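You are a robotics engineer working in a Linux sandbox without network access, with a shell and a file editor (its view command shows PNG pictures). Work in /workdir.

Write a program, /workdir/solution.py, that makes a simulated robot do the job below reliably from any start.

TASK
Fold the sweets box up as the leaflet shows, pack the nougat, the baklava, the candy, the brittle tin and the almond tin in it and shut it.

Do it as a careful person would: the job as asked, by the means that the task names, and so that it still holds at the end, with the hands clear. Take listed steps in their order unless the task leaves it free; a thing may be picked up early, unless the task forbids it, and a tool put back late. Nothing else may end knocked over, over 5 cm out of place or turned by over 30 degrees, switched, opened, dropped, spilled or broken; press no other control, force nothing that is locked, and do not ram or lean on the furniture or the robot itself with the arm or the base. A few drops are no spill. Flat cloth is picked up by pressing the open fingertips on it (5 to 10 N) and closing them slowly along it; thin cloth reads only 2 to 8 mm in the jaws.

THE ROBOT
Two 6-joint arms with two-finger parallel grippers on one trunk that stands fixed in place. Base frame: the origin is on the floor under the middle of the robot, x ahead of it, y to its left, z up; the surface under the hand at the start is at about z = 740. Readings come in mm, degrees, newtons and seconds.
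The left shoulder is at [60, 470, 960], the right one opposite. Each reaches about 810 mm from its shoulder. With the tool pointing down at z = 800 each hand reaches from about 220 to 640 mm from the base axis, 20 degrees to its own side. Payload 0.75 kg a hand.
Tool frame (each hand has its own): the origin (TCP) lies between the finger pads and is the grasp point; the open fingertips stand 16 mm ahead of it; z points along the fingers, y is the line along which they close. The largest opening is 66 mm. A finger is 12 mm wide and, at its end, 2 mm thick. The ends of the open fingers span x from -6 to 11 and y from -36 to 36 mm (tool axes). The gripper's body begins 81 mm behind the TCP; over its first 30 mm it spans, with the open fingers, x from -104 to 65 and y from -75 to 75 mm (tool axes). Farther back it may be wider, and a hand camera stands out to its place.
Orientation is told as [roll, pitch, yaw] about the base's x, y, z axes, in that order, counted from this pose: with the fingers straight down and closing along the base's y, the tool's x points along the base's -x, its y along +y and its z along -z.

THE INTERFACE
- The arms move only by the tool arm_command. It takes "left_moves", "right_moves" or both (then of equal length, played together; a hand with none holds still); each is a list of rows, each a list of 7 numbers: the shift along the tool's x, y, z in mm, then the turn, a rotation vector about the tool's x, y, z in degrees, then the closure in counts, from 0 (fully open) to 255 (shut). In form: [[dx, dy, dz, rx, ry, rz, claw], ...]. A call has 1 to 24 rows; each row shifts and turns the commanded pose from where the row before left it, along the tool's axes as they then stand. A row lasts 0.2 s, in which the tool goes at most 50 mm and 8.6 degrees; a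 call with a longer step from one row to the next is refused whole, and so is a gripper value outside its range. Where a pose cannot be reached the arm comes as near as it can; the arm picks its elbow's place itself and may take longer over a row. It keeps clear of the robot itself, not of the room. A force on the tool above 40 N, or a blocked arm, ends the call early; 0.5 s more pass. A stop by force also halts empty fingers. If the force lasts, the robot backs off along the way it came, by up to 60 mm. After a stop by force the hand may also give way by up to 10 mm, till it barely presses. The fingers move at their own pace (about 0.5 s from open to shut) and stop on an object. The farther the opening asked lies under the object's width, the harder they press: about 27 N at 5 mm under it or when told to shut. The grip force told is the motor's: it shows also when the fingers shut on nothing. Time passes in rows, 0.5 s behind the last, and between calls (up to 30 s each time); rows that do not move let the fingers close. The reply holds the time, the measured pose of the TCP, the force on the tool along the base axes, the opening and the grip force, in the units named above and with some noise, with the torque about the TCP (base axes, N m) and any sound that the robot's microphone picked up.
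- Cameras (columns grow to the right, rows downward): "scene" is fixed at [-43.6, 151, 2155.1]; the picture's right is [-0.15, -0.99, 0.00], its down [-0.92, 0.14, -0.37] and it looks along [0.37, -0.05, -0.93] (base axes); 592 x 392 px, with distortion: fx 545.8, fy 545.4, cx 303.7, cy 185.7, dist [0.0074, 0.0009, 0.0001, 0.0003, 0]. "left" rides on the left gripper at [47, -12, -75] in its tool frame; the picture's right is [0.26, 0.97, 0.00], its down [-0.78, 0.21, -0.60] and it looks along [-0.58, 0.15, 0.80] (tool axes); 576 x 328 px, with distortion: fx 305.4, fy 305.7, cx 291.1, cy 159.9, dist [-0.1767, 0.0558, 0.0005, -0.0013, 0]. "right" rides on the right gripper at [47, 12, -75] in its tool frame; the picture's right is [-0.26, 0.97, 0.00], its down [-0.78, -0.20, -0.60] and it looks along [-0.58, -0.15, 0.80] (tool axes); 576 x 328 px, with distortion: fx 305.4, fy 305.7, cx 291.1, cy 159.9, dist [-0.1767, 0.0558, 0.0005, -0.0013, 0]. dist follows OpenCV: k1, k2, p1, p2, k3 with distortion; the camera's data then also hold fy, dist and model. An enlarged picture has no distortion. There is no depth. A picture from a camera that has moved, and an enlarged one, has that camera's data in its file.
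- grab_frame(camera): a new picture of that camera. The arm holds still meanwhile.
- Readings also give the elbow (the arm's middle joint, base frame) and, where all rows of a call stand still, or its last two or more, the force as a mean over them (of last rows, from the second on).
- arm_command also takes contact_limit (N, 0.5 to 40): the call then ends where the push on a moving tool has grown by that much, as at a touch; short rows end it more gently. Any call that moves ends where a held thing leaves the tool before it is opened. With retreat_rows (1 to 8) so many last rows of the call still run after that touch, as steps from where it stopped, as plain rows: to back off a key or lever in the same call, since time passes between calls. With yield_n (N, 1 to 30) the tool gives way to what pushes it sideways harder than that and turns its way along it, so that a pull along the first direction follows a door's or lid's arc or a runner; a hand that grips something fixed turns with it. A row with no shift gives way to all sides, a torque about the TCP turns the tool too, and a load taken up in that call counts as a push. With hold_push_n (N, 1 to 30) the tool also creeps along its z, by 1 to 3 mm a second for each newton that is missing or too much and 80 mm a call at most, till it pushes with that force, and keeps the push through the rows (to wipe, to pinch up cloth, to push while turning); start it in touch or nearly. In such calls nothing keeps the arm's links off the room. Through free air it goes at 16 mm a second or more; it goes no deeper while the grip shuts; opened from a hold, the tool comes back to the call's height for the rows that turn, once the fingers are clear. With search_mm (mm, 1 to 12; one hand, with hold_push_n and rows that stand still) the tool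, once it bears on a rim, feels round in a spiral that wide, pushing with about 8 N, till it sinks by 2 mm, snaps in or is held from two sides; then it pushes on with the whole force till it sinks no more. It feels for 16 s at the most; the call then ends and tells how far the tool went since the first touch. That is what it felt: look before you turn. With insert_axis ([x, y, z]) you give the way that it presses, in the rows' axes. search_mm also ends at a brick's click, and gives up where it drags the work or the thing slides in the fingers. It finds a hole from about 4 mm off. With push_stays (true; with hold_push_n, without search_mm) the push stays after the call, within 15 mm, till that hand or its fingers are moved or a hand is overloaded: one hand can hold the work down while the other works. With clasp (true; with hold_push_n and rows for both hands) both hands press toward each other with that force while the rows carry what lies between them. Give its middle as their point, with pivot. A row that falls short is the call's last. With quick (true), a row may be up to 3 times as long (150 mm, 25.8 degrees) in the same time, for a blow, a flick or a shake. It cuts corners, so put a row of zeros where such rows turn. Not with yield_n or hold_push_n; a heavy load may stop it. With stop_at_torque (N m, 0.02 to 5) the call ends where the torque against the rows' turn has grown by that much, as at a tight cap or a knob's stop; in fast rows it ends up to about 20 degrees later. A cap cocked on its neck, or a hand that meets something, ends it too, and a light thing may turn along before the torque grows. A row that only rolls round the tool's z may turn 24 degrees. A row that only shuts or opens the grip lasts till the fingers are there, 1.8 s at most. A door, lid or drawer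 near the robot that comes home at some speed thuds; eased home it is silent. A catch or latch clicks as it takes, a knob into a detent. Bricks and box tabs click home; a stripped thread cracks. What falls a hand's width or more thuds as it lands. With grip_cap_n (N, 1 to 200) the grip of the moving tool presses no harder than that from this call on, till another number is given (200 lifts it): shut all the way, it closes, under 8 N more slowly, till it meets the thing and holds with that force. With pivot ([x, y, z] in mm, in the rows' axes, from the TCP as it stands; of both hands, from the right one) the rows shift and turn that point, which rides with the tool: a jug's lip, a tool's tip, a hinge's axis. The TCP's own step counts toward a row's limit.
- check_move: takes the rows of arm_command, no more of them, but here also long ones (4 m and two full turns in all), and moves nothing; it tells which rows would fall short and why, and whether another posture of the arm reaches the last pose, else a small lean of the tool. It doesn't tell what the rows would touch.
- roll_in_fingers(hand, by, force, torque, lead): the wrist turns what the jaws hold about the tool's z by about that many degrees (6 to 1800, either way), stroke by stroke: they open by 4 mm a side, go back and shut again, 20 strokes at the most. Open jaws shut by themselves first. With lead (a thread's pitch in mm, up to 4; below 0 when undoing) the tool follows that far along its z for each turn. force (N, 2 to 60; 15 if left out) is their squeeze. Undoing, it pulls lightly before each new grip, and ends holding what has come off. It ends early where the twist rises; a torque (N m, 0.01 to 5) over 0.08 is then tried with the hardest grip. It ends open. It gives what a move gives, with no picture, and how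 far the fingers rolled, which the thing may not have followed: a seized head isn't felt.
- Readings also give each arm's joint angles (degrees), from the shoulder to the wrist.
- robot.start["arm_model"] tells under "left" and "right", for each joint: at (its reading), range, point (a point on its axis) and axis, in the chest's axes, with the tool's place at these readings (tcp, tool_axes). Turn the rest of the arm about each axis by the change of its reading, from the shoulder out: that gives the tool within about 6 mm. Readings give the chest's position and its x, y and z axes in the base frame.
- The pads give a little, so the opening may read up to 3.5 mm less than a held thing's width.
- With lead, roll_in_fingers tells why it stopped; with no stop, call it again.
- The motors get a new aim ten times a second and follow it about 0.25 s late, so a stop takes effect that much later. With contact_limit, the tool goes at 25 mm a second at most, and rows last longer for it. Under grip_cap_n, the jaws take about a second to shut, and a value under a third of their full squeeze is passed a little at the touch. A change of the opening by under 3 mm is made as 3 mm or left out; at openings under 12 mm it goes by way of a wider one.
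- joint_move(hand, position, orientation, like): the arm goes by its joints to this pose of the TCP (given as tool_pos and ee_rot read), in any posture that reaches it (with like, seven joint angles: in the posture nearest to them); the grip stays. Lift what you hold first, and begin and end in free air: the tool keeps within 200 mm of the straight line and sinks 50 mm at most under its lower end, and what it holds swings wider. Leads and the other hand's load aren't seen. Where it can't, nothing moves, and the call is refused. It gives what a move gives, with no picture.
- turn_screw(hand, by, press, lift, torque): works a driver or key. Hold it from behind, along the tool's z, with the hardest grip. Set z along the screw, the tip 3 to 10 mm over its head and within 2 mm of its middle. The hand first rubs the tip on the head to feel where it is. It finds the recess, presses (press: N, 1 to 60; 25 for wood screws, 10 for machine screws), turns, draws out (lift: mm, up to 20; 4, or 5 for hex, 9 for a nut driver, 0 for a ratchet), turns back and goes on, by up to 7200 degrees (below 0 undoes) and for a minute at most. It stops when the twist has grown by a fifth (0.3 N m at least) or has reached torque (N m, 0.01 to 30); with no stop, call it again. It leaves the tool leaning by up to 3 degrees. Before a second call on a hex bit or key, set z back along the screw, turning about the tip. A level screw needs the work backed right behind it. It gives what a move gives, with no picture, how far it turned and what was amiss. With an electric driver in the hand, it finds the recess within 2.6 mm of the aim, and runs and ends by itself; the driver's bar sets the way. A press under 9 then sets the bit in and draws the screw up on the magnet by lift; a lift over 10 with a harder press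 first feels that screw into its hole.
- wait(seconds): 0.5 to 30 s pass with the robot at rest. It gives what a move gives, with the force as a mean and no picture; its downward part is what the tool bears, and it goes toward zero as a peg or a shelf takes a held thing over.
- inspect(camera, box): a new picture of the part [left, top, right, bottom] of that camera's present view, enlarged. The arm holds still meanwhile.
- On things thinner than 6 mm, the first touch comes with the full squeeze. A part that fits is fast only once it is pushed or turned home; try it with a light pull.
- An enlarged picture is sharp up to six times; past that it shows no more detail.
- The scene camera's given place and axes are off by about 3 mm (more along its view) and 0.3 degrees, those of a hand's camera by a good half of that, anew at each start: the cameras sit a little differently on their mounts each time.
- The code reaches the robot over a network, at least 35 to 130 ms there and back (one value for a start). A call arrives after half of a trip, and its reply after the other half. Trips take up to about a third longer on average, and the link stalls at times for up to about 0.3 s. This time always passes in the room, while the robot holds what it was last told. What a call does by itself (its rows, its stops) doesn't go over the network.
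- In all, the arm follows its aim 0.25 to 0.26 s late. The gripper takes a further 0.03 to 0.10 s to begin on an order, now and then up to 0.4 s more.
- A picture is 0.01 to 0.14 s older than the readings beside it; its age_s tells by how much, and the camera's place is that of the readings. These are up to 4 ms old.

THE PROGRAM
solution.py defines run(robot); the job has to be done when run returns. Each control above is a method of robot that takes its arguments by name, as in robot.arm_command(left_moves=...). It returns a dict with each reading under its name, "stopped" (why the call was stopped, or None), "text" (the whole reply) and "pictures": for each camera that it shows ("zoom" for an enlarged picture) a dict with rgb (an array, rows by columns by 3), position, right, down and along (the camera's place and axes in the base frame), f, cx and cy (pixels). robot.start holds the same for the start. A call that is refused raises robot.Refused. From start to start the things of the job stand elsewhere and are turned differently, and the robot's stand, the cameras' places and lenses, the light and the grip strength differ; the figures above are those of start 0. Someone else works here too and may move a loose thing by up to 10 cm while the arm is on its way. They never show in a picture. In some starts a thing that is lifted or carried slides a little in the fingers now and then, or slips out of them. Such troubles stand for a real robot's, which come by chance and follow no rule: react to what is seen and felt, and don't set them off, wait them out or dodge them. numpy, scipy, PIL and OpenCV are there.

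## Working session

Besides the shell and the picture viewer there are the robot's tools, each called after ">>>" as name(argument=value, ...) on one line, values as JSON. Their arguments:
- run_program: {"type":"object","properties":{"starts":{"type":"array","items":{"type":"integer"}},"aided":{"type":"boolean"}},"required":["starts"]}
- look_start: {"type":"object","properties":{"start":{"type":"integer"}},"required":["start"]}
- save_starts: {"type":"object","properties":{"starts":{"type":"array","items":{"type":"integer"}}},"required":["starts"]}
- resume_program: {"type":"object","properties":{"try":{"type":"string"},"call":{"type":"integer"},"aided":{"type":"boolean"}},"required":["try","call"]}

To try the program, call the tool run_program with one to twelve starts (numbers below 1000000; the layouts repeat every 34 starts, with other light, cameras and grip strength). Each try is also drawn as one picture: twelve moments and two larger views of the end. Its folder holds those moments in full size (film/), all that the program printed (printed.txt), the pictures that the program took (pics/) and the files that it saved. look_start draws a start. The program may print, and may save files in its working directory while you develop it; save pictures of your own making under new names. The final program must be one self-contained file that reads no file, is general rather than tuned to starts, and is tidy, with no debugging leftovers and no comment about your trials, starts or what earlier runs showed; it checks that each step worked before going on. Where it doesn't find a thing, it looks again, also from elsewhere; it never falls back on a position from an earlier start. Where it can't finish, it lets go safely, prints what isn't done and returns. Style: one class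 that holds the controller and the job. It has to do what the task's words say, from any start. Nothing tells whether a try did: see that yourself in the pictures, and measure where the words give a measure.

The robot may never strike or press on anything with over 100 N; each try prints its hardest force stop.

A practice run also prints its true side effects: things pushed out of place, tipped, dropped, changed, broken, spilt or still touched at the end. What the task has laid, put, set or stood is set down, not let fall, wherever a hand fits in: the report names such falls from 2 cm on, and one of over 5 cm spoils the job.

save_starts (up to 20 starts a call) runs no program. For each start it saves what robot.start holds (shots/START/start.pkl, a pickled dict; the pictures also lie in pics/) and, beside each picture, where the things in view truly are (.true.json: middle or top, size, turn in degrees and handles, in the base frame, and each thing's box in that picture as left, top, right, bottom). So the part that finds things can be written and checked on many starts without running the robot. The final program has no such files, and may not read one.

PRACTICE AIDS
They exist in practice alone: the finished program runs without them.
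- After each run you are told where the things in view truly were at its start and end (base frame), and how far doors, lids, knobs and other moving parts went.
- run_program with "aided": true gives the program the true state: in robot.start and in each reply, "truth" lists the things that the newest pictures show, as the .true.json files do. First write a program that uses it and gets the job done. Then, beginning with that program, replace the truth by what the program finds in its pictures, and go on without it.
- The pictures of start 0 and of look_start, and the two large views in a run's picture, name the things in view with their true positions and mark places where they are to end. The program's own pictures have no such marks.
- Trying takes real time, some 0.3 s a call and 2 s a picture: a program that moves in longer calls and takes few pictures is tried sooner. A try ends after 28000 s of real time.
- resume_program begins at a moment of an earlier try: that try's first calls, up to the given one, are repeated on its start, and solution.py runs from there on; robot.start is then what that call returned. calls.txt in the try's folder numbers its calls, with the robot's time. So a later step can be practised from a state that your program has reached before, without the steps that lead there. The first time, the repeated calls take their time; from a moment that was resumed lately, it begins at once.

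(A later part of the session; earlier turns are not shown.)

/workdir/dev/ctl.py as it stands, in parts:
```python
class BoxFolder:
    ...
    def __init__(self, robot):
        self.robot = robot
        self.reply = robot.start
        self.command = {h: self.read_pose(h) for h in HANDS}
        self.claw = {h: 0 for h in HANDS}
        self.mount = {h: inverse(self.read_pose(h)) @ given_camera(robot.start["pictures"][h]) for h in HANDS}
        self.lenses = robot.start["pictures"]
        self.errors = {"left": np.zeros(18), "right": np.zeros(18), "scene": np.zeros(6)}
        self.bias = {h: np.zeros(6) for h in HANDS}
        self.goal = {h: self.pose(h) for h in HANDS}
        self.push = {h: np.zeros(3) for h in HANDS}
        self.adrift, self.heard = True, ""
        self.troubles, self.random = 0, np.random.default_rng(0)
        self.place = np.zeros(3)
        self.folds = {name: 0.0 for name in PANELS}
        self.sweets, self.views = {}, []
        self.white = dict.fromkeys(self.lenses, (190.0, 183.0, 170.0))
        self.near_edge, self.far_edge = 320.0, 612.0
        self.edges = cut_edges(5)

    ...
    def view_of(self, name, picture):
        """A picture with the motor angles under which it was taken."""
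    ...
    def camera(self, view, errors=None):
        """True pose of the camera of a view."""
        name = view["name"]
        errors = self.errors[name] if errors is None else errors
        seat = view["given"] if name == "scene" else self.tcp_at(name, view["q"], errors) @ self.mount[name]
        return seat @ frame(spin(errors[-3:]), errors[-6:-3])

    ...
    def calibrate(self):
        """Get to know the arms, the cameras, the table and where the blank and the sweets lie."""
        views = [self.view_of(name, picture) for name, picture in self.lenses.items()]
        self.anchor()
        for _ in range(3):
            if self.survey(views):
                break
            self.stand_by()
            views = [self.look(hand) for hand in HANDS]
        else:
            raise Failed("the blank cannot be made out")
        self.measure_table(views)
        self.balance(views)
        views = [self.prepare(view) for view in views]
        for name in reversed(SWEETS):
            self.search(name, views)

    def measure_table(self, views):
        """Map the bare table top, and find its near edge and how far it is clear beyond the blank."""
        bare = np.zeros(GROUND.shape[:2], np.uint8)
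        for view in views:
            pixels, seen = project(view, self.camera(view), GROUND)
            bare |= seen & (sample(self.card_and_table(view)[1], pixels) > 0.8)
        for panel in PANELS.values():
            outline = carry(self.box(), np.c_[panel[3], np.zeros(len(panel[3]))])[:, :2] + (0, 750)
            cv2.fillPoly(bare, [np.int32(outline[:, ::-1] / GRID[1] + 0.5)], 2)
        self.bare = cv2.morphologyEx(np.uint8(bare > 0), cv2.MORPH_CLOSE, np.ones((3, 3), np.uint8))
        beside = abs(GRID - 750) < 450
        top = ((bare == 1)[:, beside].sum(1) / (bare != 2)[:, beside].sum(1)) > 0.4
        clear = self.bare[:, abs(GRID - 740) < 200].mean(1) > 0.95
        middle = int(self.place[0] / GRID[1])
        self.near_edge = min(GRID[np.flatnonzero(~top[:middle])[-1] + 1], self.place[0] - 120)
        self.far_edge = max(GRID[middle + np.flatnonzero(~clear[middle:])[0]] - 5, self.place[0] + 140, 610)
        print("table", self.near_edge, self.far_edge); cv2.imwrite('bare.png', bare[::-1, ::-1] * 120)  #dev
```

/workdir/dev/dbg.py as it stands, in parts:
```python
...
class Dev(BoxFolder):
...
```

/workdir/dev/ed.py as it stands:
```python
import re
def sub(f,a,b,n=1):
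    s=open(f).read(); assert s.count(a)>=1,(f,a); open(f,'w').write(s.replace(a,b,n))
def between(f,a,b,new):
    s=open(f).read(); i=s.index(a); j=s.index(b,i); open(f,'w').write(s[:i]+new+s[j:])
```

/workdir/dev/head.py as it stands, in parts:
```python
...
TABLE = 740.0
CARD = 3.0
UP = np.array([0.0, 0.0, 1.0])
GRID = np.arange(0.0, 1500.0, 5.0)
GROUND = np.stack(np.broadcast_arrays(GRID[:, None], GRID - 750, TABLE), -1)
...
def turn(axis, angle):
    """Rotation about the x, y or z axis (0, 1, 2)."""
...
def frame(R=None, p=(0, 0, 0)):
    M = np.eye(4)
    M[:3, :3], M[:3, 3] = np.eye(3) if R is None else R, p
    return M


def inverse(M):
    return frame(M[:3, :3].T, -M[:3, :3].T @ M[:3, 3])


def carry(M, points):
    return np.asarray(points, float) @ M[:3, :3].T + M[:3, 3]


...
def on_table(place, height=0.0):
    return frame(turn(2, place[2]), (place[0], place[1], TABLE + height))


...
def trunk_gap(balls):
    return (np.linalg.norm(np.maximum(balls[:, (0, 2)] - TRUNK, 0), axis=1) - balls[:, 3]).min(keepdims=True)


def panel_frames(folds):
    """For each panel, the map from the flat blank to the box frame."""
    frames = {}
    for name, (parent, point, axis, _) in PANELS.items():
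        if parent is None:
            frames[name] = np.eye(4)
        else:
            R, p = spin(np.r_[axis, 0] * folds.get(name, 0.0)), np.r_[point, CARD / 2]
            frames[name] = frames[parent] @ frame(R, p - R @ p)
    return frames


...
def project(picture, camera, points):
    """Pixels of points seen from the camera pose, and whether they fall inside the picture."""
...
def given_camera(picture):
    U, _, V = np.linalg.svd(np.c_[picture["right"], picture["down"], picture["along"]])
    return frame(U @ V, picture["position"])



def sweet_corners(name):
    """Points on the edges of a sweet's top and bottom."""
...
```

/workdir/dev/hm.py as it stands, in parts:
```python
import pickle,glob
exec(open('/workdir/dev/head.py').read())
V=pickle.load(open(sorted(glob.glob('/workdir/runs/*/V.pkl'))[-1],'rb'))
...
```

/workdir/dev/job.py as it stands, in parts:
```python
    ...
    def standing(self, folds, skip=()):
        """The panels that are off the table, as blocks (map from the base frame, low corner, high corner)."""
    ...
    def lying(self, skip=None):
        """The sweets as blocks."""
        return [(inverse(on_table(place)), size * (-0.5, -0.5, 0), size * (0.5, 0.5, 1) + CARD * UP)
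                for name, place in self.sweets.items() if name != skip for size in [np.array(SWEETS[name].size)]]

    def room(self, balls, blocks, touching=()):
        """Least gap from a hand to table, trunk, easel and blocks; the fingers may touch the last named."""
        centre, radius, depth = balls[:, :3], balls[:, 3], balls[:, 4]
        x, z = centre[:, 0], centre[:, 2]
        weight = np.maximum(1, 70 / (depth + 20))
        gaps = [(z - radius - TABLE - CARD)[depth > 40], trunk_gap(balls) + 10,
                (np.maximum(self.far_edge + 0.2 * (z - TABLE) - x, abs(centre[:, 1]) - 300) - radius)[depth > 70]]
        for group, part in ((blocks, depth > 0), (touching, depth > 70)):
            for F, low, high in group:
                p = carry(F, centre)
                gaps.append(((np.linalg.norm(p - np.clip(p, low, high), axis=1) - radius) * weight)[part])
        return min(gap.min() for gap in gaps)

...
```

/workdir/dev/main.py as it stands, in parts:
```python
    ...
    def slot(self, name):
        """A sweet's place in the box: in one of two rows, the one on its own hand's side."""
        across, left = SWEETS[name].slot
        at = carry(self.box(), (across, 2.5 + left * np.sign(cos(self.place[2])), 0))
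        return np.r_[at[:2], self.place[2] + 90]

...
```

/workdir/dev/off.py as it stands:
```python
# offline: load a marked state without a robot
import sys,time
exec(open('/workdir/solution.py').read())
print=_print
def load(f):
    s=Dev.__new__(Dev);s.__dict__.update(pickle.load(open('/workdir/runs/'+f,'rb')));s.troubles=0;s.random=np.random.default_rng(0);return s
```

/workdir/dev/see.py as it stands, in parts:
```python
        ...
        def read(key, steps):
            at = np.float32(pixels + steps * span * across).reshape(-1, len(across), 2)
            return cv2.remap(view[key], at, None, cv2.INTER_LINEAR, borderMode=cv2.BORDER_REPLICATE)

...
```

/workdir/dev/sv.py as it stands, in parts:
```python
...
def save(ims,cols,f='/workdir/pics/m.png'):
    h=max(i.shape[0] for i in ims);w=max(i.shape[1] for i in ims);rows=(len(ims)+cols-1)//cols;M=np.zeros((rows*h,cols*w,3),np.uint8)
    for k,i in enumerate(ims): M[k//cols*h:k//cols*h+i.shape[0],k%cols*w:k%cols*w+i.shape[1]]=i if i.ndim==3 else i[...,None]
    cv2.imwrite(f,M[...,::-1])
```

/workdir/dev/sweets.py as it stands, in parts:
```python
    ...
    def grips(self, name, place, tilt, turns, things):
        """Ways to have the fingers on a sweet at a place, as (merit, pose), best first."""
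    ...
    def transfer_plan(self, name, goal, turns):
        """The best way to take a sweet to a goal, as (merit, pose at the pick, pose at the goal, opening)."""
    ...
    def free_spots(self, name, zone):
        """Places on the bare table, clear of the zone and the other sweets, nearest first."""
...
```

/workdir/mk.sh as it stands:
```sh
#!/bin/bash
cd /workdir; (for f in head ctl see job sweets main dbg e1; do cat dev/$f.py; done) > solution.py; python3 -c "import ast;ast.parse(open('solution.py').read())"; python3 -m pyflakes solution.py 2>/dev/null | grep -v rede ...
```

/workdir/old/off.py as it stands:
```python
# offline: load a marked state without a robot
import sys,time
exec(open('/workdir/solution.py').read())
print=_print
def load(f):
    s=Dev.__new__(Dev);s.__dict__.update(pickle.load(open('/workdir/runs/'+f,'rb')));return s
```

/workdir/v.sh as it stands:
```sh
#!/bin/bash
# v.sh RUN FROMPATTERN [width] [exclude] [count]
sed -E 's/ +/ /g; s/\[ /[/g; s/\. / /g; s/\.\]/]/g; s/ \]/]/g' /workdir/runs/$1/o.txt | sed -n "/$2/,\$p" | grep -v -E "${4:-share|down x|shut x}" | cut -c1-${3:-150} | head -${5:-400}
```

```bash
cd /workdir; cat dev/dbg.py; cat dev/tc.py; cat dev/sv.py | head -60
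```

```text
import pickle,os,time
np.set_printoptions(precision=1,suppress=True,linewidth=220)
SHORT={'left side':('side',-1),'right side':('side',1),'left front ear':('front ear',-1),'right front ear':('front ear',1),'left back ear':('back ear',-1),'right back ear':('back ear',1),'left lid wing':('wing',-1),'right lid wing':('wing',1),'front wall':'front','wall top':'rim','inner wall':'inner','back wall':'back','lid':'lid','lid flap':'flap'}
_print=print;T0=time.time()
def print(*a):
    with open('o.txt','a') as f: _print(*a,file=f)
class Dev(BoxFolder):
    def __init__(s,robot,state=None):
        s.log=[];s.tr={};s.ncall=0
        if state:
            s.__dict__.update(pickle.load(open('/workdir/runs/'+state,'rb')));s.robot=robot;s.log=[];s.views=[];s.fresh={};s.troubles=0;s.random=np.random.default_rng(0)
            if 'left_tool_pos' in robot.start: s.reply=robot.start
        else: BoxFolder.__init__(s,robot)
        s.note(robot.start)
    def note(s,r):
        s.now={t['name']:t for t in r.get('truth') or []};s.tr.update(s.now);s.piv={**getattr(s,'piv',{}),**s.now};s.fresh={**getattr(s,'fresh',{}),**s.angles()}
    def call(s,control,**k):
        r=BoxFolder.call(s,control,**k);s.ncall+=1;s.note(r)
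        s.log.append((control,k,{a:b for a,b in r.items() if a!='pictures'},{h:s.goal[h].copy() for h in HANDS},s.place.copy(),dict(s.folds)))
        return r
    def mark(s,name):
        pickle.dump({k:v for k,v in s.__dict__.items() if k not in('robot','log','reply','views')}|{'reply':{a:b for a,b in s.reply.items() if a!='pictures'}},open(name+'.pkl','wb'));print('MARK',name,'call',s.ncall,'t',s.reply['clock'],'real',int(time.time()-T0))
    def angles(s):
        return {SHORT[n[11:]]:t['now'] for n,t in s.now.items() if 'now' in t}
    def rep(s,tag,h=None):
        b=s.tr.get('sweets box',{});o=''
        if h: o=f"tip {carry(inverse(s.box()),s.pose(h)[:3,3])} e {s.box()[:3,:3].T@(s.pose(h)[:3,3]-s.goal[h][:3,3])} F {s.box()[:3,:3].T@s.reply[h+'_contact_force']} w {s.reply[h+'_gripper_width']}"
        nm=lambda k:k if isinstance(k,str) else k[0].replace('front ','f').replace('back ','b')+'+-'[k[1]<0]
        snd=[l for l in s.reply['text'].split('\n') if 'sound' in l or 'hear' in l or 'click' in l]
        print(s.ncall,tag,o,'|',*[int(v) for v in b.get('centre',[])],b.get('yaw'),b.get('tilt') or '',' '.join(f'{nm(k)}={v:.1f}' for k,v in s.angles().items() if abs(v)>.6),*snd)
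    def say(s,*a):
        global print
        p=print
        def print(*a):
            with open('v.txt','a') as f: _print(*a,file=f)
        s.rep(*a);print=p
    def finish(s):
        pickle.dump(s.log,open('log.pkl','wb'));s.mark('end')
    def zoom(s,cam,p,half):
        return s.close_up(cam,carry(s.box(),p)+half*np.r_[np.eye(3),-np.eye(3)])
    def keep(s,kind,**k):
        k['views']=[{a:b for a,b in v.items() if a not in('red','blue','tone','card','clear','hsv')} for v in k['views']]
        for v in k['views']: v['rgb']=cv2.imencode('.png',v['rgb'])[1]
        with open('seen.pkl','ab') as f: pickle.dump(dict(k,kind=kind,call=s.ncall,errors=s.errors,mount=s.mount,white=dict(s.white),near=s.near_edge,far=s.far_edge),f)
    def observe(s,moved=()):
        before=s.place.copy(),dict(s.folds);s.fresh={};s.piv={};t=time.time()
        try: BoxFolder.observe(s,moved)
        finally:
            mine=s.place.copy(),dict(s.folds)
            if s.fresh: s.folds={**s.folds,**s.fresh};truth_place(s)
            true=s.place.copy(),dict(s.folds);s.place,s.folds=mine
            nm=lambda k:k if isinstance(k,str) else k[0].replace('front ','f').replace('back ','b')+'+-'[k[1]<0]
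            print(s.ncall,'SEE',s.place,'err',s.place-true[0],' '.join(f"{nm(k)}={v:.0f}"+(f"({true[1][k]:.0f})" if k in s.fresh else '') for k,v in s.folds.items() if abs(v-before[1][k])>3 or k in moved or abs(v-true[1][k])>3))
            s.keep('box',views=s.views,before=before,moved=moved,place=true[0],folds=true[1],known=list(s.fresh),sweets=dict(s.sweets),mine=mine,true={n:s.piv[n] for n in SWEETS if n in s.piv})
    def seen_sweet(s,view,name,place,miss,height=0):
        t=s.now.get(name);print(s.ncall,'SWEET',name,height or '',place,round(miss,1),'true',t and t['centre']+[t['yaw'],t['tilt']])
        s.keep('sweet',views=[view],name=name,height=height,sweets=dict(s.sweets),place=s.place.copy(),folds=dict(s.folds),true={n:s.now[n] for n in SWEETS if n in s.now})
def run(robot):
    s=Dev(robot,STATE)
    try: exp(s)
    except Exception:
        import traceback;print(traceback.format_exc()[-900:])
    finally: s.finish()
PIV={'front':(0,-84),'rim':(0,-134),'inner':(0,-140.8),'back':(0,84),'lid':(0,134.2),'flap':(0,292.2)}
for _s in(1,-1): PIV.update({('side',_s):(84*_s,0),('front ear',_s):(109.7*_s,-80.8),('back ear',_s):(109.7*_s,80.8),('wing',_s):(79.6*_s,213.4)})
def truth_place(s):
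    s.now=s.piv;F=panel_frames(s.folds);A=[(0,0)];P=[s.now['sweets box']['centre'][:2]] if 'sweets box' in s.now else []
    if not P: A=[]
    known=s.angles()
    for n,t in s.now.items():
        if 'pivot' in t:
            k=SHORT[n[11:]];p=PANELS[k][0];ok=True
            while p!='floor': ok&=p in known;p=PANELS[p][0]
            if ok: A.append(carry(F[PANELS[k][0]],(*PIV[k],1.5))[:2]);P.append(t['pivot'][:2])
    A=np.array(A,float);P=np.array(P,float)
    if len(A)<3: print('few truth');return
    a,p=A-A.mean(0),P-P.mean(0);yaw=np.degrees(np.arctan2((a[:,0]*p[:,1]-a[:,1]*p[:,0]).sum(),(a*p).sum()))
    s.place=np.r_[(P-A@turn(2,yaw)[:2,:2].T).mean(0),s.place[2]+wrap(yaw-s.place[2])]
# tc.py RUN FROM TO : the calls with hand poses (box frame), forces and the truth
exec(open('/workdir/dev/off.py').read())
run,a,b=sys.argv[1],int(sys.argv[2]),int(sys.argv[3]);s=load(run+'/end.pkl');L=pickle.load(open(f'/workdir/runs/{run}/log.pkl','rb'));off=s.ncall-len(L)
nm=lambda k:k if isinstance(k,str) else k[0].replace('front ','f').replace('back ','b')+'+-'[k[1]<0]
f=lambda v:' '.join('%.0f'%x for x in v)
for i in range(a,b+1):
    c,k,r,goal,place,folds=L[i-1-off]
    if 'left_tool_pos' not in r or c in('grab_frame','inspect'): continue
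    s.reply=r;s.place=place;o=f"{i} {c[:4]}"
    for h in HANDS:
        if h+'_moves' in k or c!='arm_command' or len(sys.argv)>4:
            M=inverse(s.box())@s.pose(h);o+=f" {h[0].upper()}{len(k.get(h+'_moves',[]))} [{f(M[:3,3])}] z[{f(10*M[:3,2])}] F[{f(s.box()[:3,:3].T@r[h+'_contact_force'])}] w{r[h+'_gripper_width']:.0f}"
    T={t['name']:t for t in r.get('truth') or []};B=T.get('sweets box')
    if B: o+=f" | {f(B['centre'])} {B['yaw']:.0f} t{B.get('tilt')}"
    o+=' '+' '.join(f"{nm(SHORT[n[11:]])}={t['now']:.0f}" for n,t in T.items() if 'now' in t and abs(t['now']-folds[SHORT[n[11:]]])>4)
    o+=' '+' '.join(f"{n[:4]}[{f(t['centre'])} y{t['yaw']:.0f} t{t['tilt']}]" for n,t in T.items() if n in os.environ.get('N',''))
    print(o,(r['stopped'] or '')[:60],r.get('heard') or '')
# offline: the pictures of seen.pkl with their truth
exec(open('/workdir/dev/off.py').read())
import glob
def seen(run):
    fh=open(f'/workdir/runs/{run}/seen.pkl','rb');out=[]
    log=pickle.load(open(f'/workdir/runs/{run}/log.pkl','rb'))
    while True:
        try: d=pickle.load(fh)
        except EOFError: break
        for v in d['views']: v['rgb']=cv2.imdecode(v['rgb'],-1)
        out.append(d)
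    W=[d['white'] for d in out if d['kind']=='box' and 'white' in d]
    for d in out:
        if W and run<'055': d['white']=W[0]
    return out
def state(run,d):
    s=load(run+'/end.pkl');s.errors=d['errors'];s.mount=d['mount'];s.place=d['place'].copy();s.folds=dict(d['folds']);s.sweets=dict(d['sweets']);s.white=dict(d.get('white') or dict.fromkeys(s.lenses,(190.,183.,170.)));return s
def draw(s,v,folds=None,scale=1,col=(255,0,0),im=None):
    im=cv2.resize(v['rgb'],None,fx=scale,fy=scale,interpolation=cv2.INTER_CUBIC) if im is None else im;C=s.camera(v)
    for n,F in panel_frames(folds or s.folds).items():
        o=np.array(PANELS[n][3],float);px=project(v,C,carry(s.box()@F,np.c_[o,0*o[:,0]+3]))[0]
        cv2.polylines(im,[np.int32(((px+.5)*scale-.5)*16)],True,col,1,cv2.LINE_AA,4)
    return im
def save(ims,cols,f='/workdir/pics/m.png'):
    h=max(i.shape[0] for i in ims);w=max(i.shape[1] for i in ims);rows=(len(ims)+cols-1)//cols;M=np.zeros((rows*h,cols*w,3),np.uint8)
    for k,i in enumerate(ims): M[k//cols*h:k//cols*h+i.shape[0],k%cols*w:k%cols*w+i.shape[1]]=i if i.ndim==3 else i[...,None]
    cv2.imwrite(f,M[...,::-1])
```

```bash
cd /workdir; ls runs | tail -12; ls runs/056_start1 runs/056_start1/film runs/056_start2/pics | head -80; cat dev/off.py; ./v.sh 056_start1 'calibrated' 160 'xxx' 40; ./v.sh 056_start6 'calibrated' 160 'xxx' 14
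```

```text
054_start7
055_start0
056_start1
056_start14
056_start15
056_start18
056_start19
056_start2
056_start3
056_start4
056_start5
056_start6
runs/056_start1:
back.pkl
bare.png
bears.pkl
calls.txt
ears.pkl
end.pkl
film
film.png
flap.pkl
left_side.pkl
left_wing.pkl
log.pkl
o.txt
pics
printed.txt
right_side.pkl
right_wing.pkl
seen.pkl
solution.py
step1.pkl
step2.pkl
step3.pkl
step4.pkl
step5.pkl
v.txt

runs/056_start1/film:
00_0s.png
01_38s.png
02_84s.png
03_141s.png
04_227s.png
05_370s.png
06_582s.png
07_718s.png
08_891s.png
09_1103s.png
10_1369s.png
11_1680s.png

runs/056_start2/pics:
000_left.json
000_left.png
000_right.json
000_right.png
000_scene.json
000_scene.png
004_scene.json
004_scene.png
006_left.json
006_left.png
009_left.json
009_left.png
011_left.json
011_left.png
014_left.json
014_left.png
016_left.json
016_left.png
019_left.json
019_left.png
021_scene.json
021_scene.png
025_right.json
025_right.png
027_right.json
027_right.png
033_right.json
033_right.png
035_right.json
035_right.png
038_right.json
038_right.png
040_right.json
040_right.png
043_scene.json
043_scene.png
049_left.json
049_left.png
# offline: load a marked state without a robot
import sys,time
exec(open('/workdir/solution.py').read())
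print=_print
def load(f):
    s=Dev.__new__(Dev);s.__dict__.update(pickle.load(open('/workdir/runs/'+f,'rb')));s.troubles=0;s.random=np.random.default_rng(0);return s
calibrated sllllllsrrrrrrs 0.47 [426 -40.6 -3.5]
table 220.0 645.0
found almond tin scene [514.7 -295.3 -31.6] 1.0
found brittle tin scene [350.6 -310.3 -7] 0.5
found candy scene [646.5 416.1 74.7] 1.3
found baklava scene [656.4 304.5 51.2] 1.3
found nougat scene [507.8 359.4 84.2] 1.4
MARK step1 call 33 t 53.8 real 60
36 SWEET almond tin [515.1 -296.9 6.1] 0.1 true [518.0, -294.0, 750.0, -60.0, 0]
transfer almond tin 21.0 [0 0 -1] [0 0 -1]
39 SWEET almond tin [515 -297.9 3.3] 0.4 true [518.0, -294.0, 750.0, -60.0, 0]
45 grip 6.6 tip [103.5 -252.3 7.6] e [-1 -0.8 0.6] F [0.6 0.5 2.3] w 48.8 | 428 -40 741 -3.0 
49 SWEET almond tin 26.0 [451.4 -376.4 24.5] 0.8 true [456.0, -373.0, 775.0, -66.0, 0]
52 set tip [44 -331.4 7.7] e [1.3 -0.4 0.7] F [1.7 1.3 0.2] w 48.8 | 428 -40 741 -3.0 
 share 0.93
63 SEE [426.3 -40.2 -3.5] err [-1.5 0.1 -0.3] 
66 SWEET brittle tin [350 -310.7 -32.8] 0.7 true [354.0, -309.0, 750.0, -163.0, 0]
transfer brittle tin 19.7 [-0.2 -0.1 -1] [-0.2 -0 -1]
69 SWEET brittle tin [349.8 -311.3 1.3] 0.2 true [354.0, -309.0, 750.0, -163.0, 0]
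74 grip 3.7 tip [-62.8 -277.1 7.9] e [-1.9 -1.3 0.1] F [-0.1 -0.6 -0.2] w 49.2 | 428 -40 741 -3.0 
79 SWEET brittle tin 26.0 [353.8 -376 -2.8] 0.3 true [358.0, -373.0, 776.0, -175.0, 0]
82 set tip [-62.5 -338.1 8.2] e [-1.7 0.3 0.4] F [0.1 -0.2 -0.5] w 49.2 | 428 -40 741 -3.0 
 share 0.92
93 SEE [426 -40.4 -3.5] err [-1.8 -0.2 -0.3] 
tow (array([-0., 235., 3]), array([0., 0., -1])) (array([-0., -85., 3]), array([0., 0., -1]))
98 dragged tip [-37.6 202.1 3.1] e [-1.4 3.5 0.1] F [4.3 2.5 7.4] w 40.0 | 409 -69 742 -1.0 
98 dragged tip [-19.6 -121.3 4.5] e [-2.9 -0.4 1.5] F [1.8 5.8 7.4] w 40.3 | 409 -69 742 -1.0 
 share 0.93
108 SEE [406.4 -68.6 -0.9] err [-1.9 0.3 -0.3] 
MARK step2 call 108 t 144.4 real 150
pinch right side ('right', -25, 10, -1) 4.9
116 down x -4.1 tip [109.4 -25.2 3.8] e [0.1 -0.1 -0.4] F [0.3 0 19.1] w 58.8 | 408 -69 741 -1.0 
117 shut x -3.9 z 4.3 p 24 g 14.6 tip [104.9 -26.9 3.7] e [-2 -1.9 -0.1] F [10.6 4.5 17] w 49.6 | 405 -69 741 -1.0 
118 roll 39.8 tip [93.9 -27.3 20.1] e [-5.4 -2.3 -0.6] F [2.8 -0.5 21.7] w 47.4 | 401 -69 741 -2.0 side+=40.1
 share 0.92
131 SEE [395.4 -71.4 -1.1] err [-1.8 -0.3 -0.2] side+=19(19)
plan right side 18 [18 0] right [-0.2 0.5 -0.8] [18 -5] [2.2 -1.8 5.6] [0.5 -0.3 -0.8] 66.0
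154 got 134 off 1.6 gain 1.50 tip [47.8 -16.5 30] e [2.5 -1.5 3] F [6.8 1.7 8.7] w 22.9 | 397 -72 741 -1.0 side+=138.6 fear+=-7.2 bear+=-7.2
155 dwelt tip [46 -16.8 28.9] e [0.8 -1.8 2] F [6.8 0.9 6.4] w 22.9 | 397 -72 741 -1.0 side+=141.2 fear+=-13.7 bear+=-13.7
 share 0.89
calibrated sllllllsrrrrrrs 0.27 [398.9 -67.6 21.1]
table 270.0 630.0
found almond tin scene [476.7 -343.4 54.4] 0.9
found brittle tin scene [433.7 -458.2 7.2] 0.8
found candy scene [453.6 352.1 43] 1.3
found baklava scene [675.8 333.9 -7.8] 0.9
found nougat scene [361.4 519.5 58.6] 1.4
MARK step1 call 33 t 53.2 real 54
tow (array([0., 235., 3]), array([0., 0., -1])) (array([0., -85., 3]), array([0., 0., -1]))
38 dragged tip [82.6 210.6 3] e [-2.3 -0.7 0] F [-6.8 4.9 11.7] w 39.2 | 406 -72 742 7.0 
38 dragged tip [-33.3 -90.3 3] e [-2.9 -3 -0] F [5.8 -0.5 6.2] w 40.6 | 406 -72 742 7.0 
 share 0.94
48 SEE [405.7 -71.2 6.9] err [0.3 0.4 -0.2] 
tow (array([-0., 235., 3]), array([0., 0., -1])) (array([-0., -85., 3]), array([0., 0., -1]))
```

```bash
cd /workdir; python3 -c "
import cv2,numpy as np
ims=[]
for s in (1,6,2,14):
    a=cv2.imread(f'runs/056_start{s}/pics/000_scene.png');
    import glob
    f=sorted(glob.glob(f'runs/056_start{s}/pics/*_scene.png'))[1];a=cv2.imread(f)
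    b=cv2.imread(f'runs/056_start{s}/bare.png');b=np.zeros((392,392,3),np.uint8) if b is None else cv2.resize(b,(392,392),interpolation=0)
    ims.append(np.hstack([a,b]))
cv2.imwrite('pics/m.png',np.vstack([np.hstack(ims[:2]),np.hstack(ims[2:])]))
"; grep -E "Trouble|transfer|Stopped" runs/056_start1/o.txt runs/056_start6/o.txt | cut -c1-150
```

```text
runs/056_start1/o.txt:transfer almond tin 21.0 [ 0.  0. -1.] [ 0.  0. -1.]
runs/056_start1/o.txt:transfer brittle tin 19.7 [-0.2 -0.1 -1. ] [-0.2 -0.  -1. ]
runs/056_start1/o.txt:Trouble: the left hand cannot reach where it has to go
runs/056_start1/o.txt:Trouble: the left hand cannot reach where it has to go
runs/056_start1/o.txt:transfer nougat 16.2 [ 0.  0. -1.] [ 0.  0. -1.]
runs/056_start1/o.txt:Trouble: there is no place to put the baklava aside
runs/056_start1/o.txt:Trouble: there is no place to put the baklava aside
runs/056_start1/o.txt:transfer baklava -4.5 [ 0.4 -0.4 -0.8] [-0.6  0.  -0.8]
runs/056_start1/o.txt:Trouble: the baklava cannot be reached
runs/056_start1/o.txt:transfer baklava -8.7 [ 0.4 -0.4 -0.8] [-0.6  0.  -0.8]
runs/056_start1/o.txt:Trouble: the baklava cannot be reached
runs/056_start1/o.txt:Trouble: there is no place to put the baklava aside
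runs/056_start1/o.txt:transfer baklava -0.1 [ 0.4 -0.4 -0.8] [-0.6  0.  -0.8]
runs/056_start1/o.txt:Trouble: the baklava slipped out
runs/056_start1/o.txt:Stopped, because the baklava is not in its place. Not done: packing, shutting.
runs/056_start6/o.txt:Trouble: stopped in row 8 (left hand): the force on the tool passed its limit at 40 N (the readings are from after the stop); th
runs/056_start6/o.txt:transfer nougat 16.2 [ 0.  0. -1.] [ 0.  0. -1.]
runs/056_start6/o.txt:Trouble: there is no place to put the baklava aside
runs/056_start6/o.txt:Trouble: there is no place to put the baklava aside
runs/056_start6/o.txt:Trouble: there is no place to put the baklava aside
runs/056_start6/o.txt:Trouble: there is no place to put the baklava aside
runs/056_start6/o.txt:Trouble: there is no place to put the baklava aside
runs/056_start6/o.txt:Trouble: there is no place to put the baklava aside
runs/056_start6/o.txt:Stopped, because the baklava is not in its place. Not done: packing, shutting.[ WARN:0@0.072] global loadsave.cpp:275 findDecoder imread_('runs/056_start2/bare.png'): can't open/read file: check file path/integrity
```

View /workdir/pics/m.png

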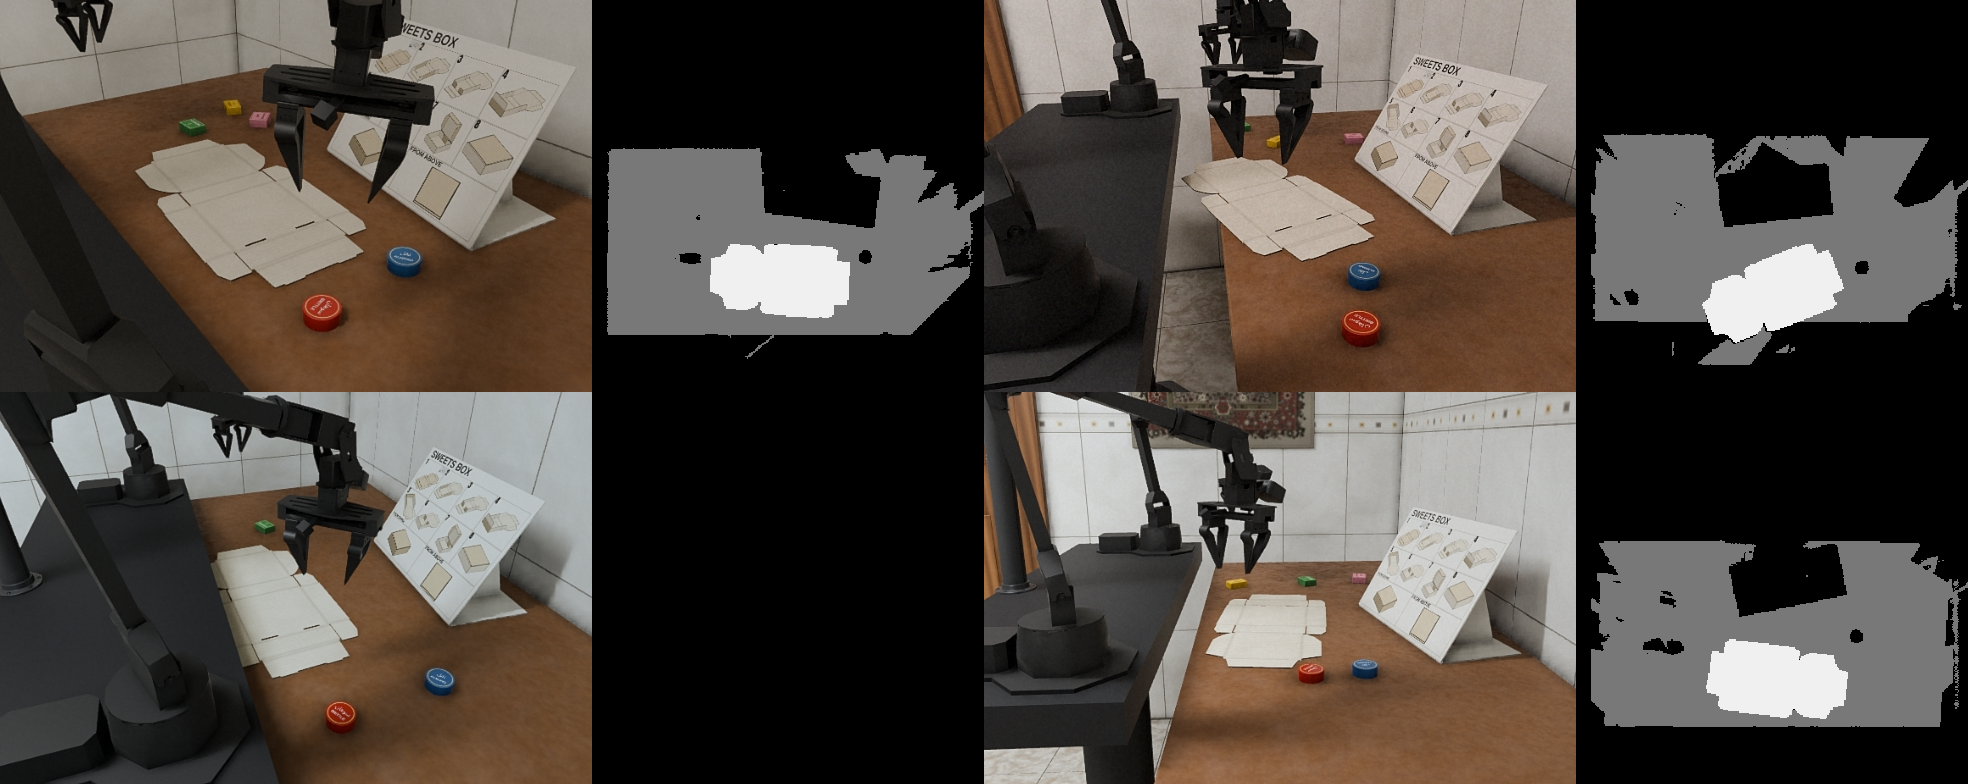

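```bash
cd /workdir; cat > /tmp/e.py <<'E'
exec(open('/workdir/dev/off.py').read())
import glob
for f in sorted(glob.glob('/workdir/runs/05[3-6]*/step1.pkl')):
    s=load(f[14:])
    if not hasattr(s,'bare'): continue
    i=int(s.far_edge/5)
    hid=1-s.bare[i:i+24]
    hid=cv2.morphologyEx(hid,cv2.MORPH_OPEN,np.ones((3,3),np.uint8))
    n,l,st,c=cv2.connectedComponentsWithStats(hid[:,50:250])
    k=1+st[1:,4].argmax()
    T=[(n,t['centre'],t.get('size'),t.get('yaw')) for n,t in s.tr.items() if 'leaf' in n or 'easel' in n]
    print(f[14:-10],s.far_edge,(st[k,0]+50)*5-750,(st[k,0]+st[k,2]+50)*5-750,T)
E
python3 /tmp/e.py; ls shots | head -40; python3 -c "
import json;print([ (t['name']) for t in json.load(open('/workdir/shots/1/pics/000_scene.true.json'))])" 2>&1 | tail -1 | cut -c1-600
```

```text
053_start0 660.0 -120 320 []
053_start11 660.0 -170 265 []
053_start14 640.0 -285 150 []
053_start18 615.0 -180 265 []
053_start7 630.0 -220 205 [('box leaflet', [777.0, -4.0, 873.0], [420.0, 193.0, 265.0], -74.0)]
054_start0 660.0 -120 320 []
054_start14 640.0 -285 150 []
054_start18 615.0 -175 260 [('box leaflet', [739.0, 32.0, 873.0], [420.0, 193.0, 265.0], -98.0)]
054_start7 630.0 -220 210 []
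056_start1 645.0 -345 95 [('box leaflet', [751.0, -132.0, 873.0], [420.0, 193.0, 265.0], -98.0)]
056_start14 640.0 -285 150 []
056_start15 625.0 -200 240 [('box leaflet', [723.0, 11.0, 873.0], [420.0, 193.0, 265.0], -89.0)]
056_start18 620.0 -175 265 [('box leaflet', [739.0, 32.0, 873.0], [420.0, 193.0, 265.0], -98.0)]
056_start19 610 -285 170 [('box leaflet', [712.0, -71.0, 873.0], [420.0, 193.0, 265.0], -87.0)]
056_start3 635.0 -170 265 [('box leaflet', [740.0, 35.0, 873.0], [420.0, 193.0, 265.0], -92.0)]
056_start4 640.0 -215 220 []
056_start5 765.0 -230 200 []
056_start6 630.0 -230 205 []
0
1
10
11
12
13
14
15
16
17
18
19
2
20
21
22
23
3
4
5
6
7
8
9
TypeError: string indices must be integers, not 'str'
```

```bash
cd /workdir; python3 - <<'E'
exec(open('dev/ed.py').read())
sub('dev/ctl.py','''        print("table", self.near_edge, self.far_edge)''','''        hidden = cv2.morphologyEx(1 - self.bare[int(self.far_edge / GRID[1]):][:24], cv2.MORPH_OPEN, np.ones((3, 3)))
        blots = cv2.connectedComponentsWithStats(hidden * (abs(GRID - 750) < 450))[2][1:]
        if len(blots):
            first, _, count, _, _ = blots[blots[:, 4].argmax()]
            self.easel = (GRID[first] + count * GRID[1] / 2 - 750, max(220, count * GRID[1] / 2))
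        print("table", self.near_edge, self.far_edge, self.easel)''')
sub('dev/ctl.py','self.near_edge, self.far_edge = 320.0, 612.0','self.near_edge, self.far_edge, self.easel = 320.0, 612.0, (0.0, 320.0)')
sub('dev/job.py','''        x, z = centre[:, 0], centre[:, 2]
        weight = np.maximum(1, 70 / (depth + 20))
        gaps = [(z - radius - TABLE - CARD)[depth > 40], trunk_gap(balls) + 10,
                (np.maximum(self.far_edge + 0.2 * (z - TABLE) - x, abs(centre[:, 1]) - 300) - radius)[depth > 70]]''',
'''        x, y, z = centre.T
        weight = np.maximum(1, 70 / (depth + 20))
        easel = np.maximum(self.far_edge + 0.2 * (z - TABLE) - x, abs(y - self.easel[0]) - self.easel[1] - 10)
        gaps = [(z - radius - TABLE - CARD)[depth > 40], trunk_gap(balls) + 10, (easel - radius)[depth > 70]]''')
sub('dev/dbg.py',"s.log=[];s.tr={};s.ncall=0","s.log=[];s.tr={};s.ncall=0;s.easel=(0,220)")
sub('dev/off.py',"s=Dev.__new__(Dev);","s=Dev.__new__(Dev);s.easel=(0,220);")
E
./mk.sh; python3 - <<'E'
import json,glob,numpy as np
for k in range(24):
    T={}
    for f in glob.glob(f'/workdir/shots/{k}/pics/*.true.json'):
        d=json.load(open(f))
        for t in (d if isinstance(d,list) else [v for v in d.values() if isinstance(v,list)][0]): T[t['name']]=t
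    if k==0: print(list(T)[:30], T.get('nougat'))
    print(k,*[f"{n[:4]} {int(t['centre'][0])},{int(t['centre'][1])},{int(t.get('yaw',0))} r{int(np.hypot(t['centre'][0]-60,abs(t['centre'][1])-470))};" for n,t in T.items() if n in('nougat','baklava','candy','brittle tin','almond tin') and np.hypot(t['centre'][0]-60,abs(t['centre'][1])-470)>540], [t['centre'][:2] for n,t in T.items() if 'leaf' in n])
E
```

```text
['sweets box', 'nougat', 'sweets box inside', 'baklava', 'candy', 'brittle tin', 'almond tin', 'sweets box lid', 'sweets box left lid wing', 'sweets box lid flap', 'sweets box right lid wing', 'sweets box back wall', 'sweets box left back ear', 'sweets box left side', 'sweets box right back ear', 'sweets box left front ear'] {'name': 'nougat', 'centre': [338.0, 371.0, 750.0], 'size': [55.0, 40.0, 20.0], 'yaw': -142.0, 'tilt': 0, 'foot_top_z': [740.0, 760.0], 'box': [458, 31, 505, 94]}
0 []
1 bakl 657,304,46 r619; cand 648,418,-111 r590; []
2 []
3 bakl 628,374,176 r576; cand 586,287,-53 r556; []
4 bakl 591,215,97 r589; brit 602,-431,141 r543; []
5 cand 654,238,67 r637; brit 634,-243,42 r617; []
6 bakl 676,336,-5 r630; []
7 noug 585,304,9 r550; []
8 cand 632,431,-73 r573; []
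9 []
10 noug 568,225,-166 r563; cand 704,298,-155 r666; brit 615,-404,37 r558; almo 630,-302,75 r594; []
11 cand 650,348,-89 r602; brit 679,-324,46 r635; []
12 []
13 cand 601,288,5 r570; []
14 bakl 693,388,-102 r638; []
15 []
16 cand 603,394,-111 r548; []
17 []
18 bakl 639,360,114 r589; []
19 []
20 cand 598,309,-61 r561; []
21 bakl 630,279,-169 r601; []
22 noug 583,321,8 r543; []
23 cand 666,334,139 r621; []
```

```bash
cd /workdir; cat > /tmp/e.py <<'E'
exec(open('/workdir/dev/off.py').read())
s=load('056_start6/step5.pkl');s.easel=(-12,220)
print(s.place,s.sweets,s.errors['left'][:6])
zone=s.zone([s.place])
for name,p in (('baklava',(676,336)),('candy',(704,298)),('candy',(730,260)),('candy',(740,400)),('brittle tin',(700,-280))):
  keep=s.sweets[name];o=[]
  for yaw in range(0,180,15) if 'tin' not in name else (0,):
    s.sweets[name]=np.r_[p,yaw];t=time.time()
    a=s.transfer_plan(name,s.slot(name),(0,))[0]
    b=s.transfer_plan(name,(*s.free_spots(name,zone)[0],90),(0,90))[0]
    th=s.standing(s.folds)+s.lying(name)
    c=max([(g[0][0],tilt) for tilt in (0,10,-10,18,-18,26,-26,34,-34,42,-42,50,-50) for g in [s.grips(name,s.sweets[name],tilt,(0,90,180,270),th)] if g] or [(-99,0)],key=lambda o:min(o[0],8)-abs(o[1])/8)
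    o.append(f'{yaw}:{a:.0f}/{b:.0f}/{c[0]:.0f}@{abs(c[1])}')
  s.sweets[name]=keep;print(name,p,*o,round(time.time()-t,1))
E
python3 /tmp/e.py
```

```text
[403.4 -78.2   4.4] {'almond tin': array([ 476.7, -343.4,   54.4]), 'brittle tin': array([ 433.7, -458.2,    7.2]), 'candy': array([453.6, 352.1,  43. ]), 'baklava': array([675.8, 333.9,  -7.8]), 'nougat': array([361.4, 519.5,  58.6])} [ 0.3 -0.3  0.4 -0.9 -0.7 -2.4]
baklava (676, 336) 0:-inf/18/10@18 15:-inf/17/16@18 30:3/15/9@18 45:3/12/14@18 60:3/15/12@18 75:1/16/19@18 90:3/16/10@18 105:3/14/16@18 120:3/15/9@18 135:0/17/14@18 150:-inf/17/12@18 165:-inf/18/19@18 0.1
candy (704, 298) 0:-inf/-16/-15@26 15:-inf/-28/-25@34 30:-inf/-inf/3@50 45:-inf/2/12@34 60:-inf/6/9@26 75:-inf/-15/-12@26 90:-inf/-18/-15@26 105:-inf/-30/-25@34 120:-inf/-inf/-1@50 135:-inf/9/11@34 150:-inf/8/9@26 165:-inf/-16/-14@26 0.1
candy (730, 260) 0:-inf/-inf/-67@50 15:-inf/-inf/-99@0 30:-inf/-inf/-99@0 45:-inf/-inf/-34@50 60:-inf/-inf/4@50 75:-inf/-inf/-40@42 90:-inf/-inf/-67@50 105:-inf/-inf/-99@0 120:-inf/-inf/-99@0 135:-inf/-inf/-34@50 150:-inf/-inf/4@50 165:-inf/-inf/-40@42 0.1
candy (740, 400) 0:-inf/10/12@34 15:-inf/6/8@34 30:-inf/-inf/-15@50 45:-inf/-inf/-99@0 60:-inf/3/11@42 75:-inf/2/11@34 90:-inf/-1/12@34 105:-inf/4/8@34 120:-inf/-inf/-15@50 135:-inf/-inf/-99@0 150:-inf/5/7@34 165:-inf/10/12@34 0.1
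brittle tin (700, -280) 0:-2/11/14@34 1.5
```

```bash
cd /workdir; grep -n "far_edge\|easel" dev/*.py | cut -c1-120; python3 - <<'E'
exec(open('dev/ed.py').read())
between('dev/ctl.py','''        clear = self.bare[:, abs''','''        print("table"''','''        middle = int(self.place[0] / GRID[1])
        self.near_edge = min(GRID[np.flatnonzero(~top[:middle])[-1] + 1], self.place[0] - 120)
''')
sub('dev/ctl.py','print("table", self.near_edge, self.far_edge, self.easel)','print("table", self.near_edge)')
sub('dev/ctl.py','"""Map the bare table top, and find its near edge and how far it is clear beyond the blank."""','"""Map the bare table top and find its near edge."""')
open('dev/ctl.py','a').write('''
    def find_easel(self):
        """Find the leaflet's easel by the ground that it hides, and keep it as a block that leans back."""
        best, half = (-np.inf, None), 60
        cells = GRID[1] * (np.indices((2 * half + 1, 2 * half + 1)).transpose(1, 2, 0) - half)
        for yaw in range(-30, 31, 2):
            deep, aside = np.moveaxis(cells @ turn(2, yaw)[:2, :2], 2, 0)
            foot = (abs(deep - 45) < 45) & (abs(aside) < EASEL[1])
            around = (abs(deep - 25) < 65) & (abs(aside) < EASEL[1] + 40) & ~foot
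            pattern = np.float32(around / around.sum() - foot / foot.sum())
            score = cv2.matchTemplate(np.float32(self.bare), pattern, cv2.TM_CCORR)[40:110]
            i, j = np.unravel_index(score.argmax(), score.shape)
            best = max(best, (score[i, j], (GRID[i + 40 + half], GRID[j + half] - 750, yaw)))
        print("easel", best)  #dev
        self.easel = leaning_board(best[1])
''')
sub('dev/ctl.py','''        self.measure_table(views)
''','''        self.measure_table(views)
        self.find_easel()
''')
sub('dev/ctl.py','self.near_edge, self.far_edge, self.easel = 320.0, 612.0, (0.0, 320.0)','self.near_edge, self.easel = 320.0, leaning_board((610, 0, 0))')
sub('dev/head.py','''def panel_frames(folds):''','''def leaning_board(place):
    """The easel, with the middle of its lower edge at a place, as a block."""
    return inverse(on_table(place) @ frame(turn(1, 24))), np.array([-5, -EASEL[1], -100]), EASEL


def panel_frames(folds):''')
sub('dev/head.py','''CARD = 3.0
''','''CARD = 3.0
EASEL = np.array([200.0, 215.0, 305.0])
''')
sub('dev/head.py','''    return frame(U @ V, picture["position"])



''','''    return frame(U @ V, picture["position"])


''')
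between('dev/job.py','''        x, y, z = centre.T''','''            for F, low, high in group''','''        weight = np.maximum(1, 70 / (depth + 20))
        gaps = [(centre[:, 2] - radius - TABLE - CARD)[depth > 40], trunk_gap(balls) + 10]
        for group, part in (([*blocks, self.easel], depth > 0), (touching, depth > 70)):
''')
sub('dev/dbg.py',"s.easel=(0,220)","s.easel=None")
sub('dev/dbg.py',"            if 'left_tool_pos' in robot.start","            if s.easel is None: s.find_easel()\n            if 'left_tool_pos' in robot.start")
sub('dev/dbg.py',",near=s.near_edge,far=s.far_edge",",near=s.near_edge")
sub('dev/off.py',"s.easel=(0,220);","s.easel=None;")
sub('dev/off.py',";return s","\n    if s.easel is None and hasattr(s,'bare'): s.find_easel()\n    return s")
E
./mk.sh; cat > /tmp/e.py <<'E'
exec(open('/workdir/dev/sv.py').read())
import json
ims=[]
for f in sorted(glob.glob('/workdir/runs/05[3-6]*/step1.pkl')):
    s=load(f[14:])
    if not hasattr(s,'bare'): continue
    T=[(t['centre'],t.get('yaw')) for n,t in s.tr.items() if 'leaf' in n]
    print(f[14:-10],T)
    if f[14:17]=='056':
        p=s.lenses['scene'];v=s.view_of('scene',p);M=inverse(s.easel[0]);im=v['rgb'].copy()
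        px=project(v,s.camera(v),carry(M,[(0,-215,0),(0,215,0),(0,215,305),(0,-215,305)]))[0]
        cv2.polylines(im,[np.int32(px)],True,(255,0,0));ims.append(im)
save(ims,3)
E
python3 /tmp/e.py | paste - - | cut -c1-200
```

```text
dev/ctl.py:21:        self.near_edge, self.far_edge, self.easel = 320.0, 612.0, (0.0, 320.0)
dev/ctl.py:472:        self.far_edge = max(GRID[middle + np.flatnonzero(~clear[middle:])[0]] - 5, self.place[0] + 140, 6
dev/ctl.py:473:        hidden = cv2.morphologyEx(1 - self.bare[int(self.far_edge / GRID[1]):][:24], cv2.MORPH_OPEN, np.o
dev/ctl.py:477:            self.easel = (GRID[first] + count * GRID[1] / 2 - 750, max(220, count * GRID[1] / 2))
dev/ctl.py:478:        print("table", self.near_edge, self.far_edge, self.easel); cv2.imwrite('bare.png', bare[::-1, ::-
dev/dbg.py:11:        s.log=[];s.tr={};s.ncall=0;s.easel=(0,220)
dev/dbg.py:46:        with open('seen.pkl','ab') as f: pickle.dump(dict(k,kind=kind,call=s.ncall,errors=s.errors,mount=s
dev/job.py:23:        """Least gap from a hand to table, trunk, easel and blocks; the fingers may touch the last named."
dev/job.py:27:        easel = np.maximum(self.far_edge + 0.2 * (z - TABLE) - x, abs(y - self.easel[0]) - self.easel[1] -
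dev/job.py:28:        gaps = [(z - radius - TABLE - CARD)[depth > 40], trunk_gap(balls) + 10, (easel - radius)[depth > 7
dev/mock.py:36:    s.near_edge=near or min(300,s.place[0]-135);s.far_edge=max(625,s.near_edge+365);s.bare=np.zeros((300,
dev/off.py:6:    s=Dev.__new__(Dev);s.easel=(0,220);s.__dict__.update(pickle.load(open('/workdir/runs/'+f,'rb')));s.trou
easel (np.float32(0.9548123), (np.float64(700.0), np.float64(110.0), -10))	053_start0 []
easel (np.float32(0.94662374), (np.float64(695.0), np.float64(30.0), 14))	053_start11 []
easel (np.float32(0.9671763), (np.float64(680.0), np.float64(-80.0), 12))	053_start14 []
easel (np.float32(0.96879685), (np.float64(645.0), np.float64(50.0), -8))	053_start18 []
easel (np.float32(0.9693809), (np.float64(685.0), np.float64(-30.0), 16))	053_start7 [([777.0, -4.0, 873.0], -74.0)]
easel (np.float32(0.95334876), (np.float64(700.0), np.float64(115.0), -12))	054_start0 []
easel (np.float32(0.9682152), (np.float64(680.0), np.float64(-85.0), 12))	054_start14 []
easel (np.float32(0.966874), (np.float64(645.0), np.float64(50.0), -8))	054_start18 [([739.0, 32.0, 873.0], -98.0)]
easel (np.float32(0.96808887), (np.float64(685.0), np.float64(-30.0), 16))	054_start7 []
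easel (np.float32(0.97166735), (np.float64(655.0), np.float64(-115.0), -8))	056_start1 [([751.0, -132.0, 873.0], -98.0)]
easel (np.float32(0.9678283), (np.float64(680.0), np.float64(-85.0), 12))	056_start14 []
easel (np.float32(0.9676117), (np.float64(630.0), np.float64(10.0), 0))	056_start15 [([723.0, 11.0, 873.0], -89.0)]
easel (np.float32(0.9574299), (np.float64(645.0), np.float64(50.0), -8))	056_start18 [([739.0, 32.0, 873.0], -98.0)]
easel (np.float32(0.9577033), (np.float64(615.0), np.float64(-70.0), 2))	056_start19 [([712.0, -71.0, 873.0], -87.0)]
easel (np.float32(0.9576951), (np.float64(645.0), np.float64(50.0), -2))	056_start3 [([740.0, 35.0, 873.0], -92.0)]
easel (np.float32(0.9895904), (np.float64(640.0), np.float64(-5.0), 0))	056_start4 []
easel (np.float32(0.9614624), (np.float64(785.0), np.float64(-20.0), 4))	056_start5 []
easel (np.float32(0.96520317), (np.float64(655.0), np.float64(-25.0), 6))	056_start6 []
```

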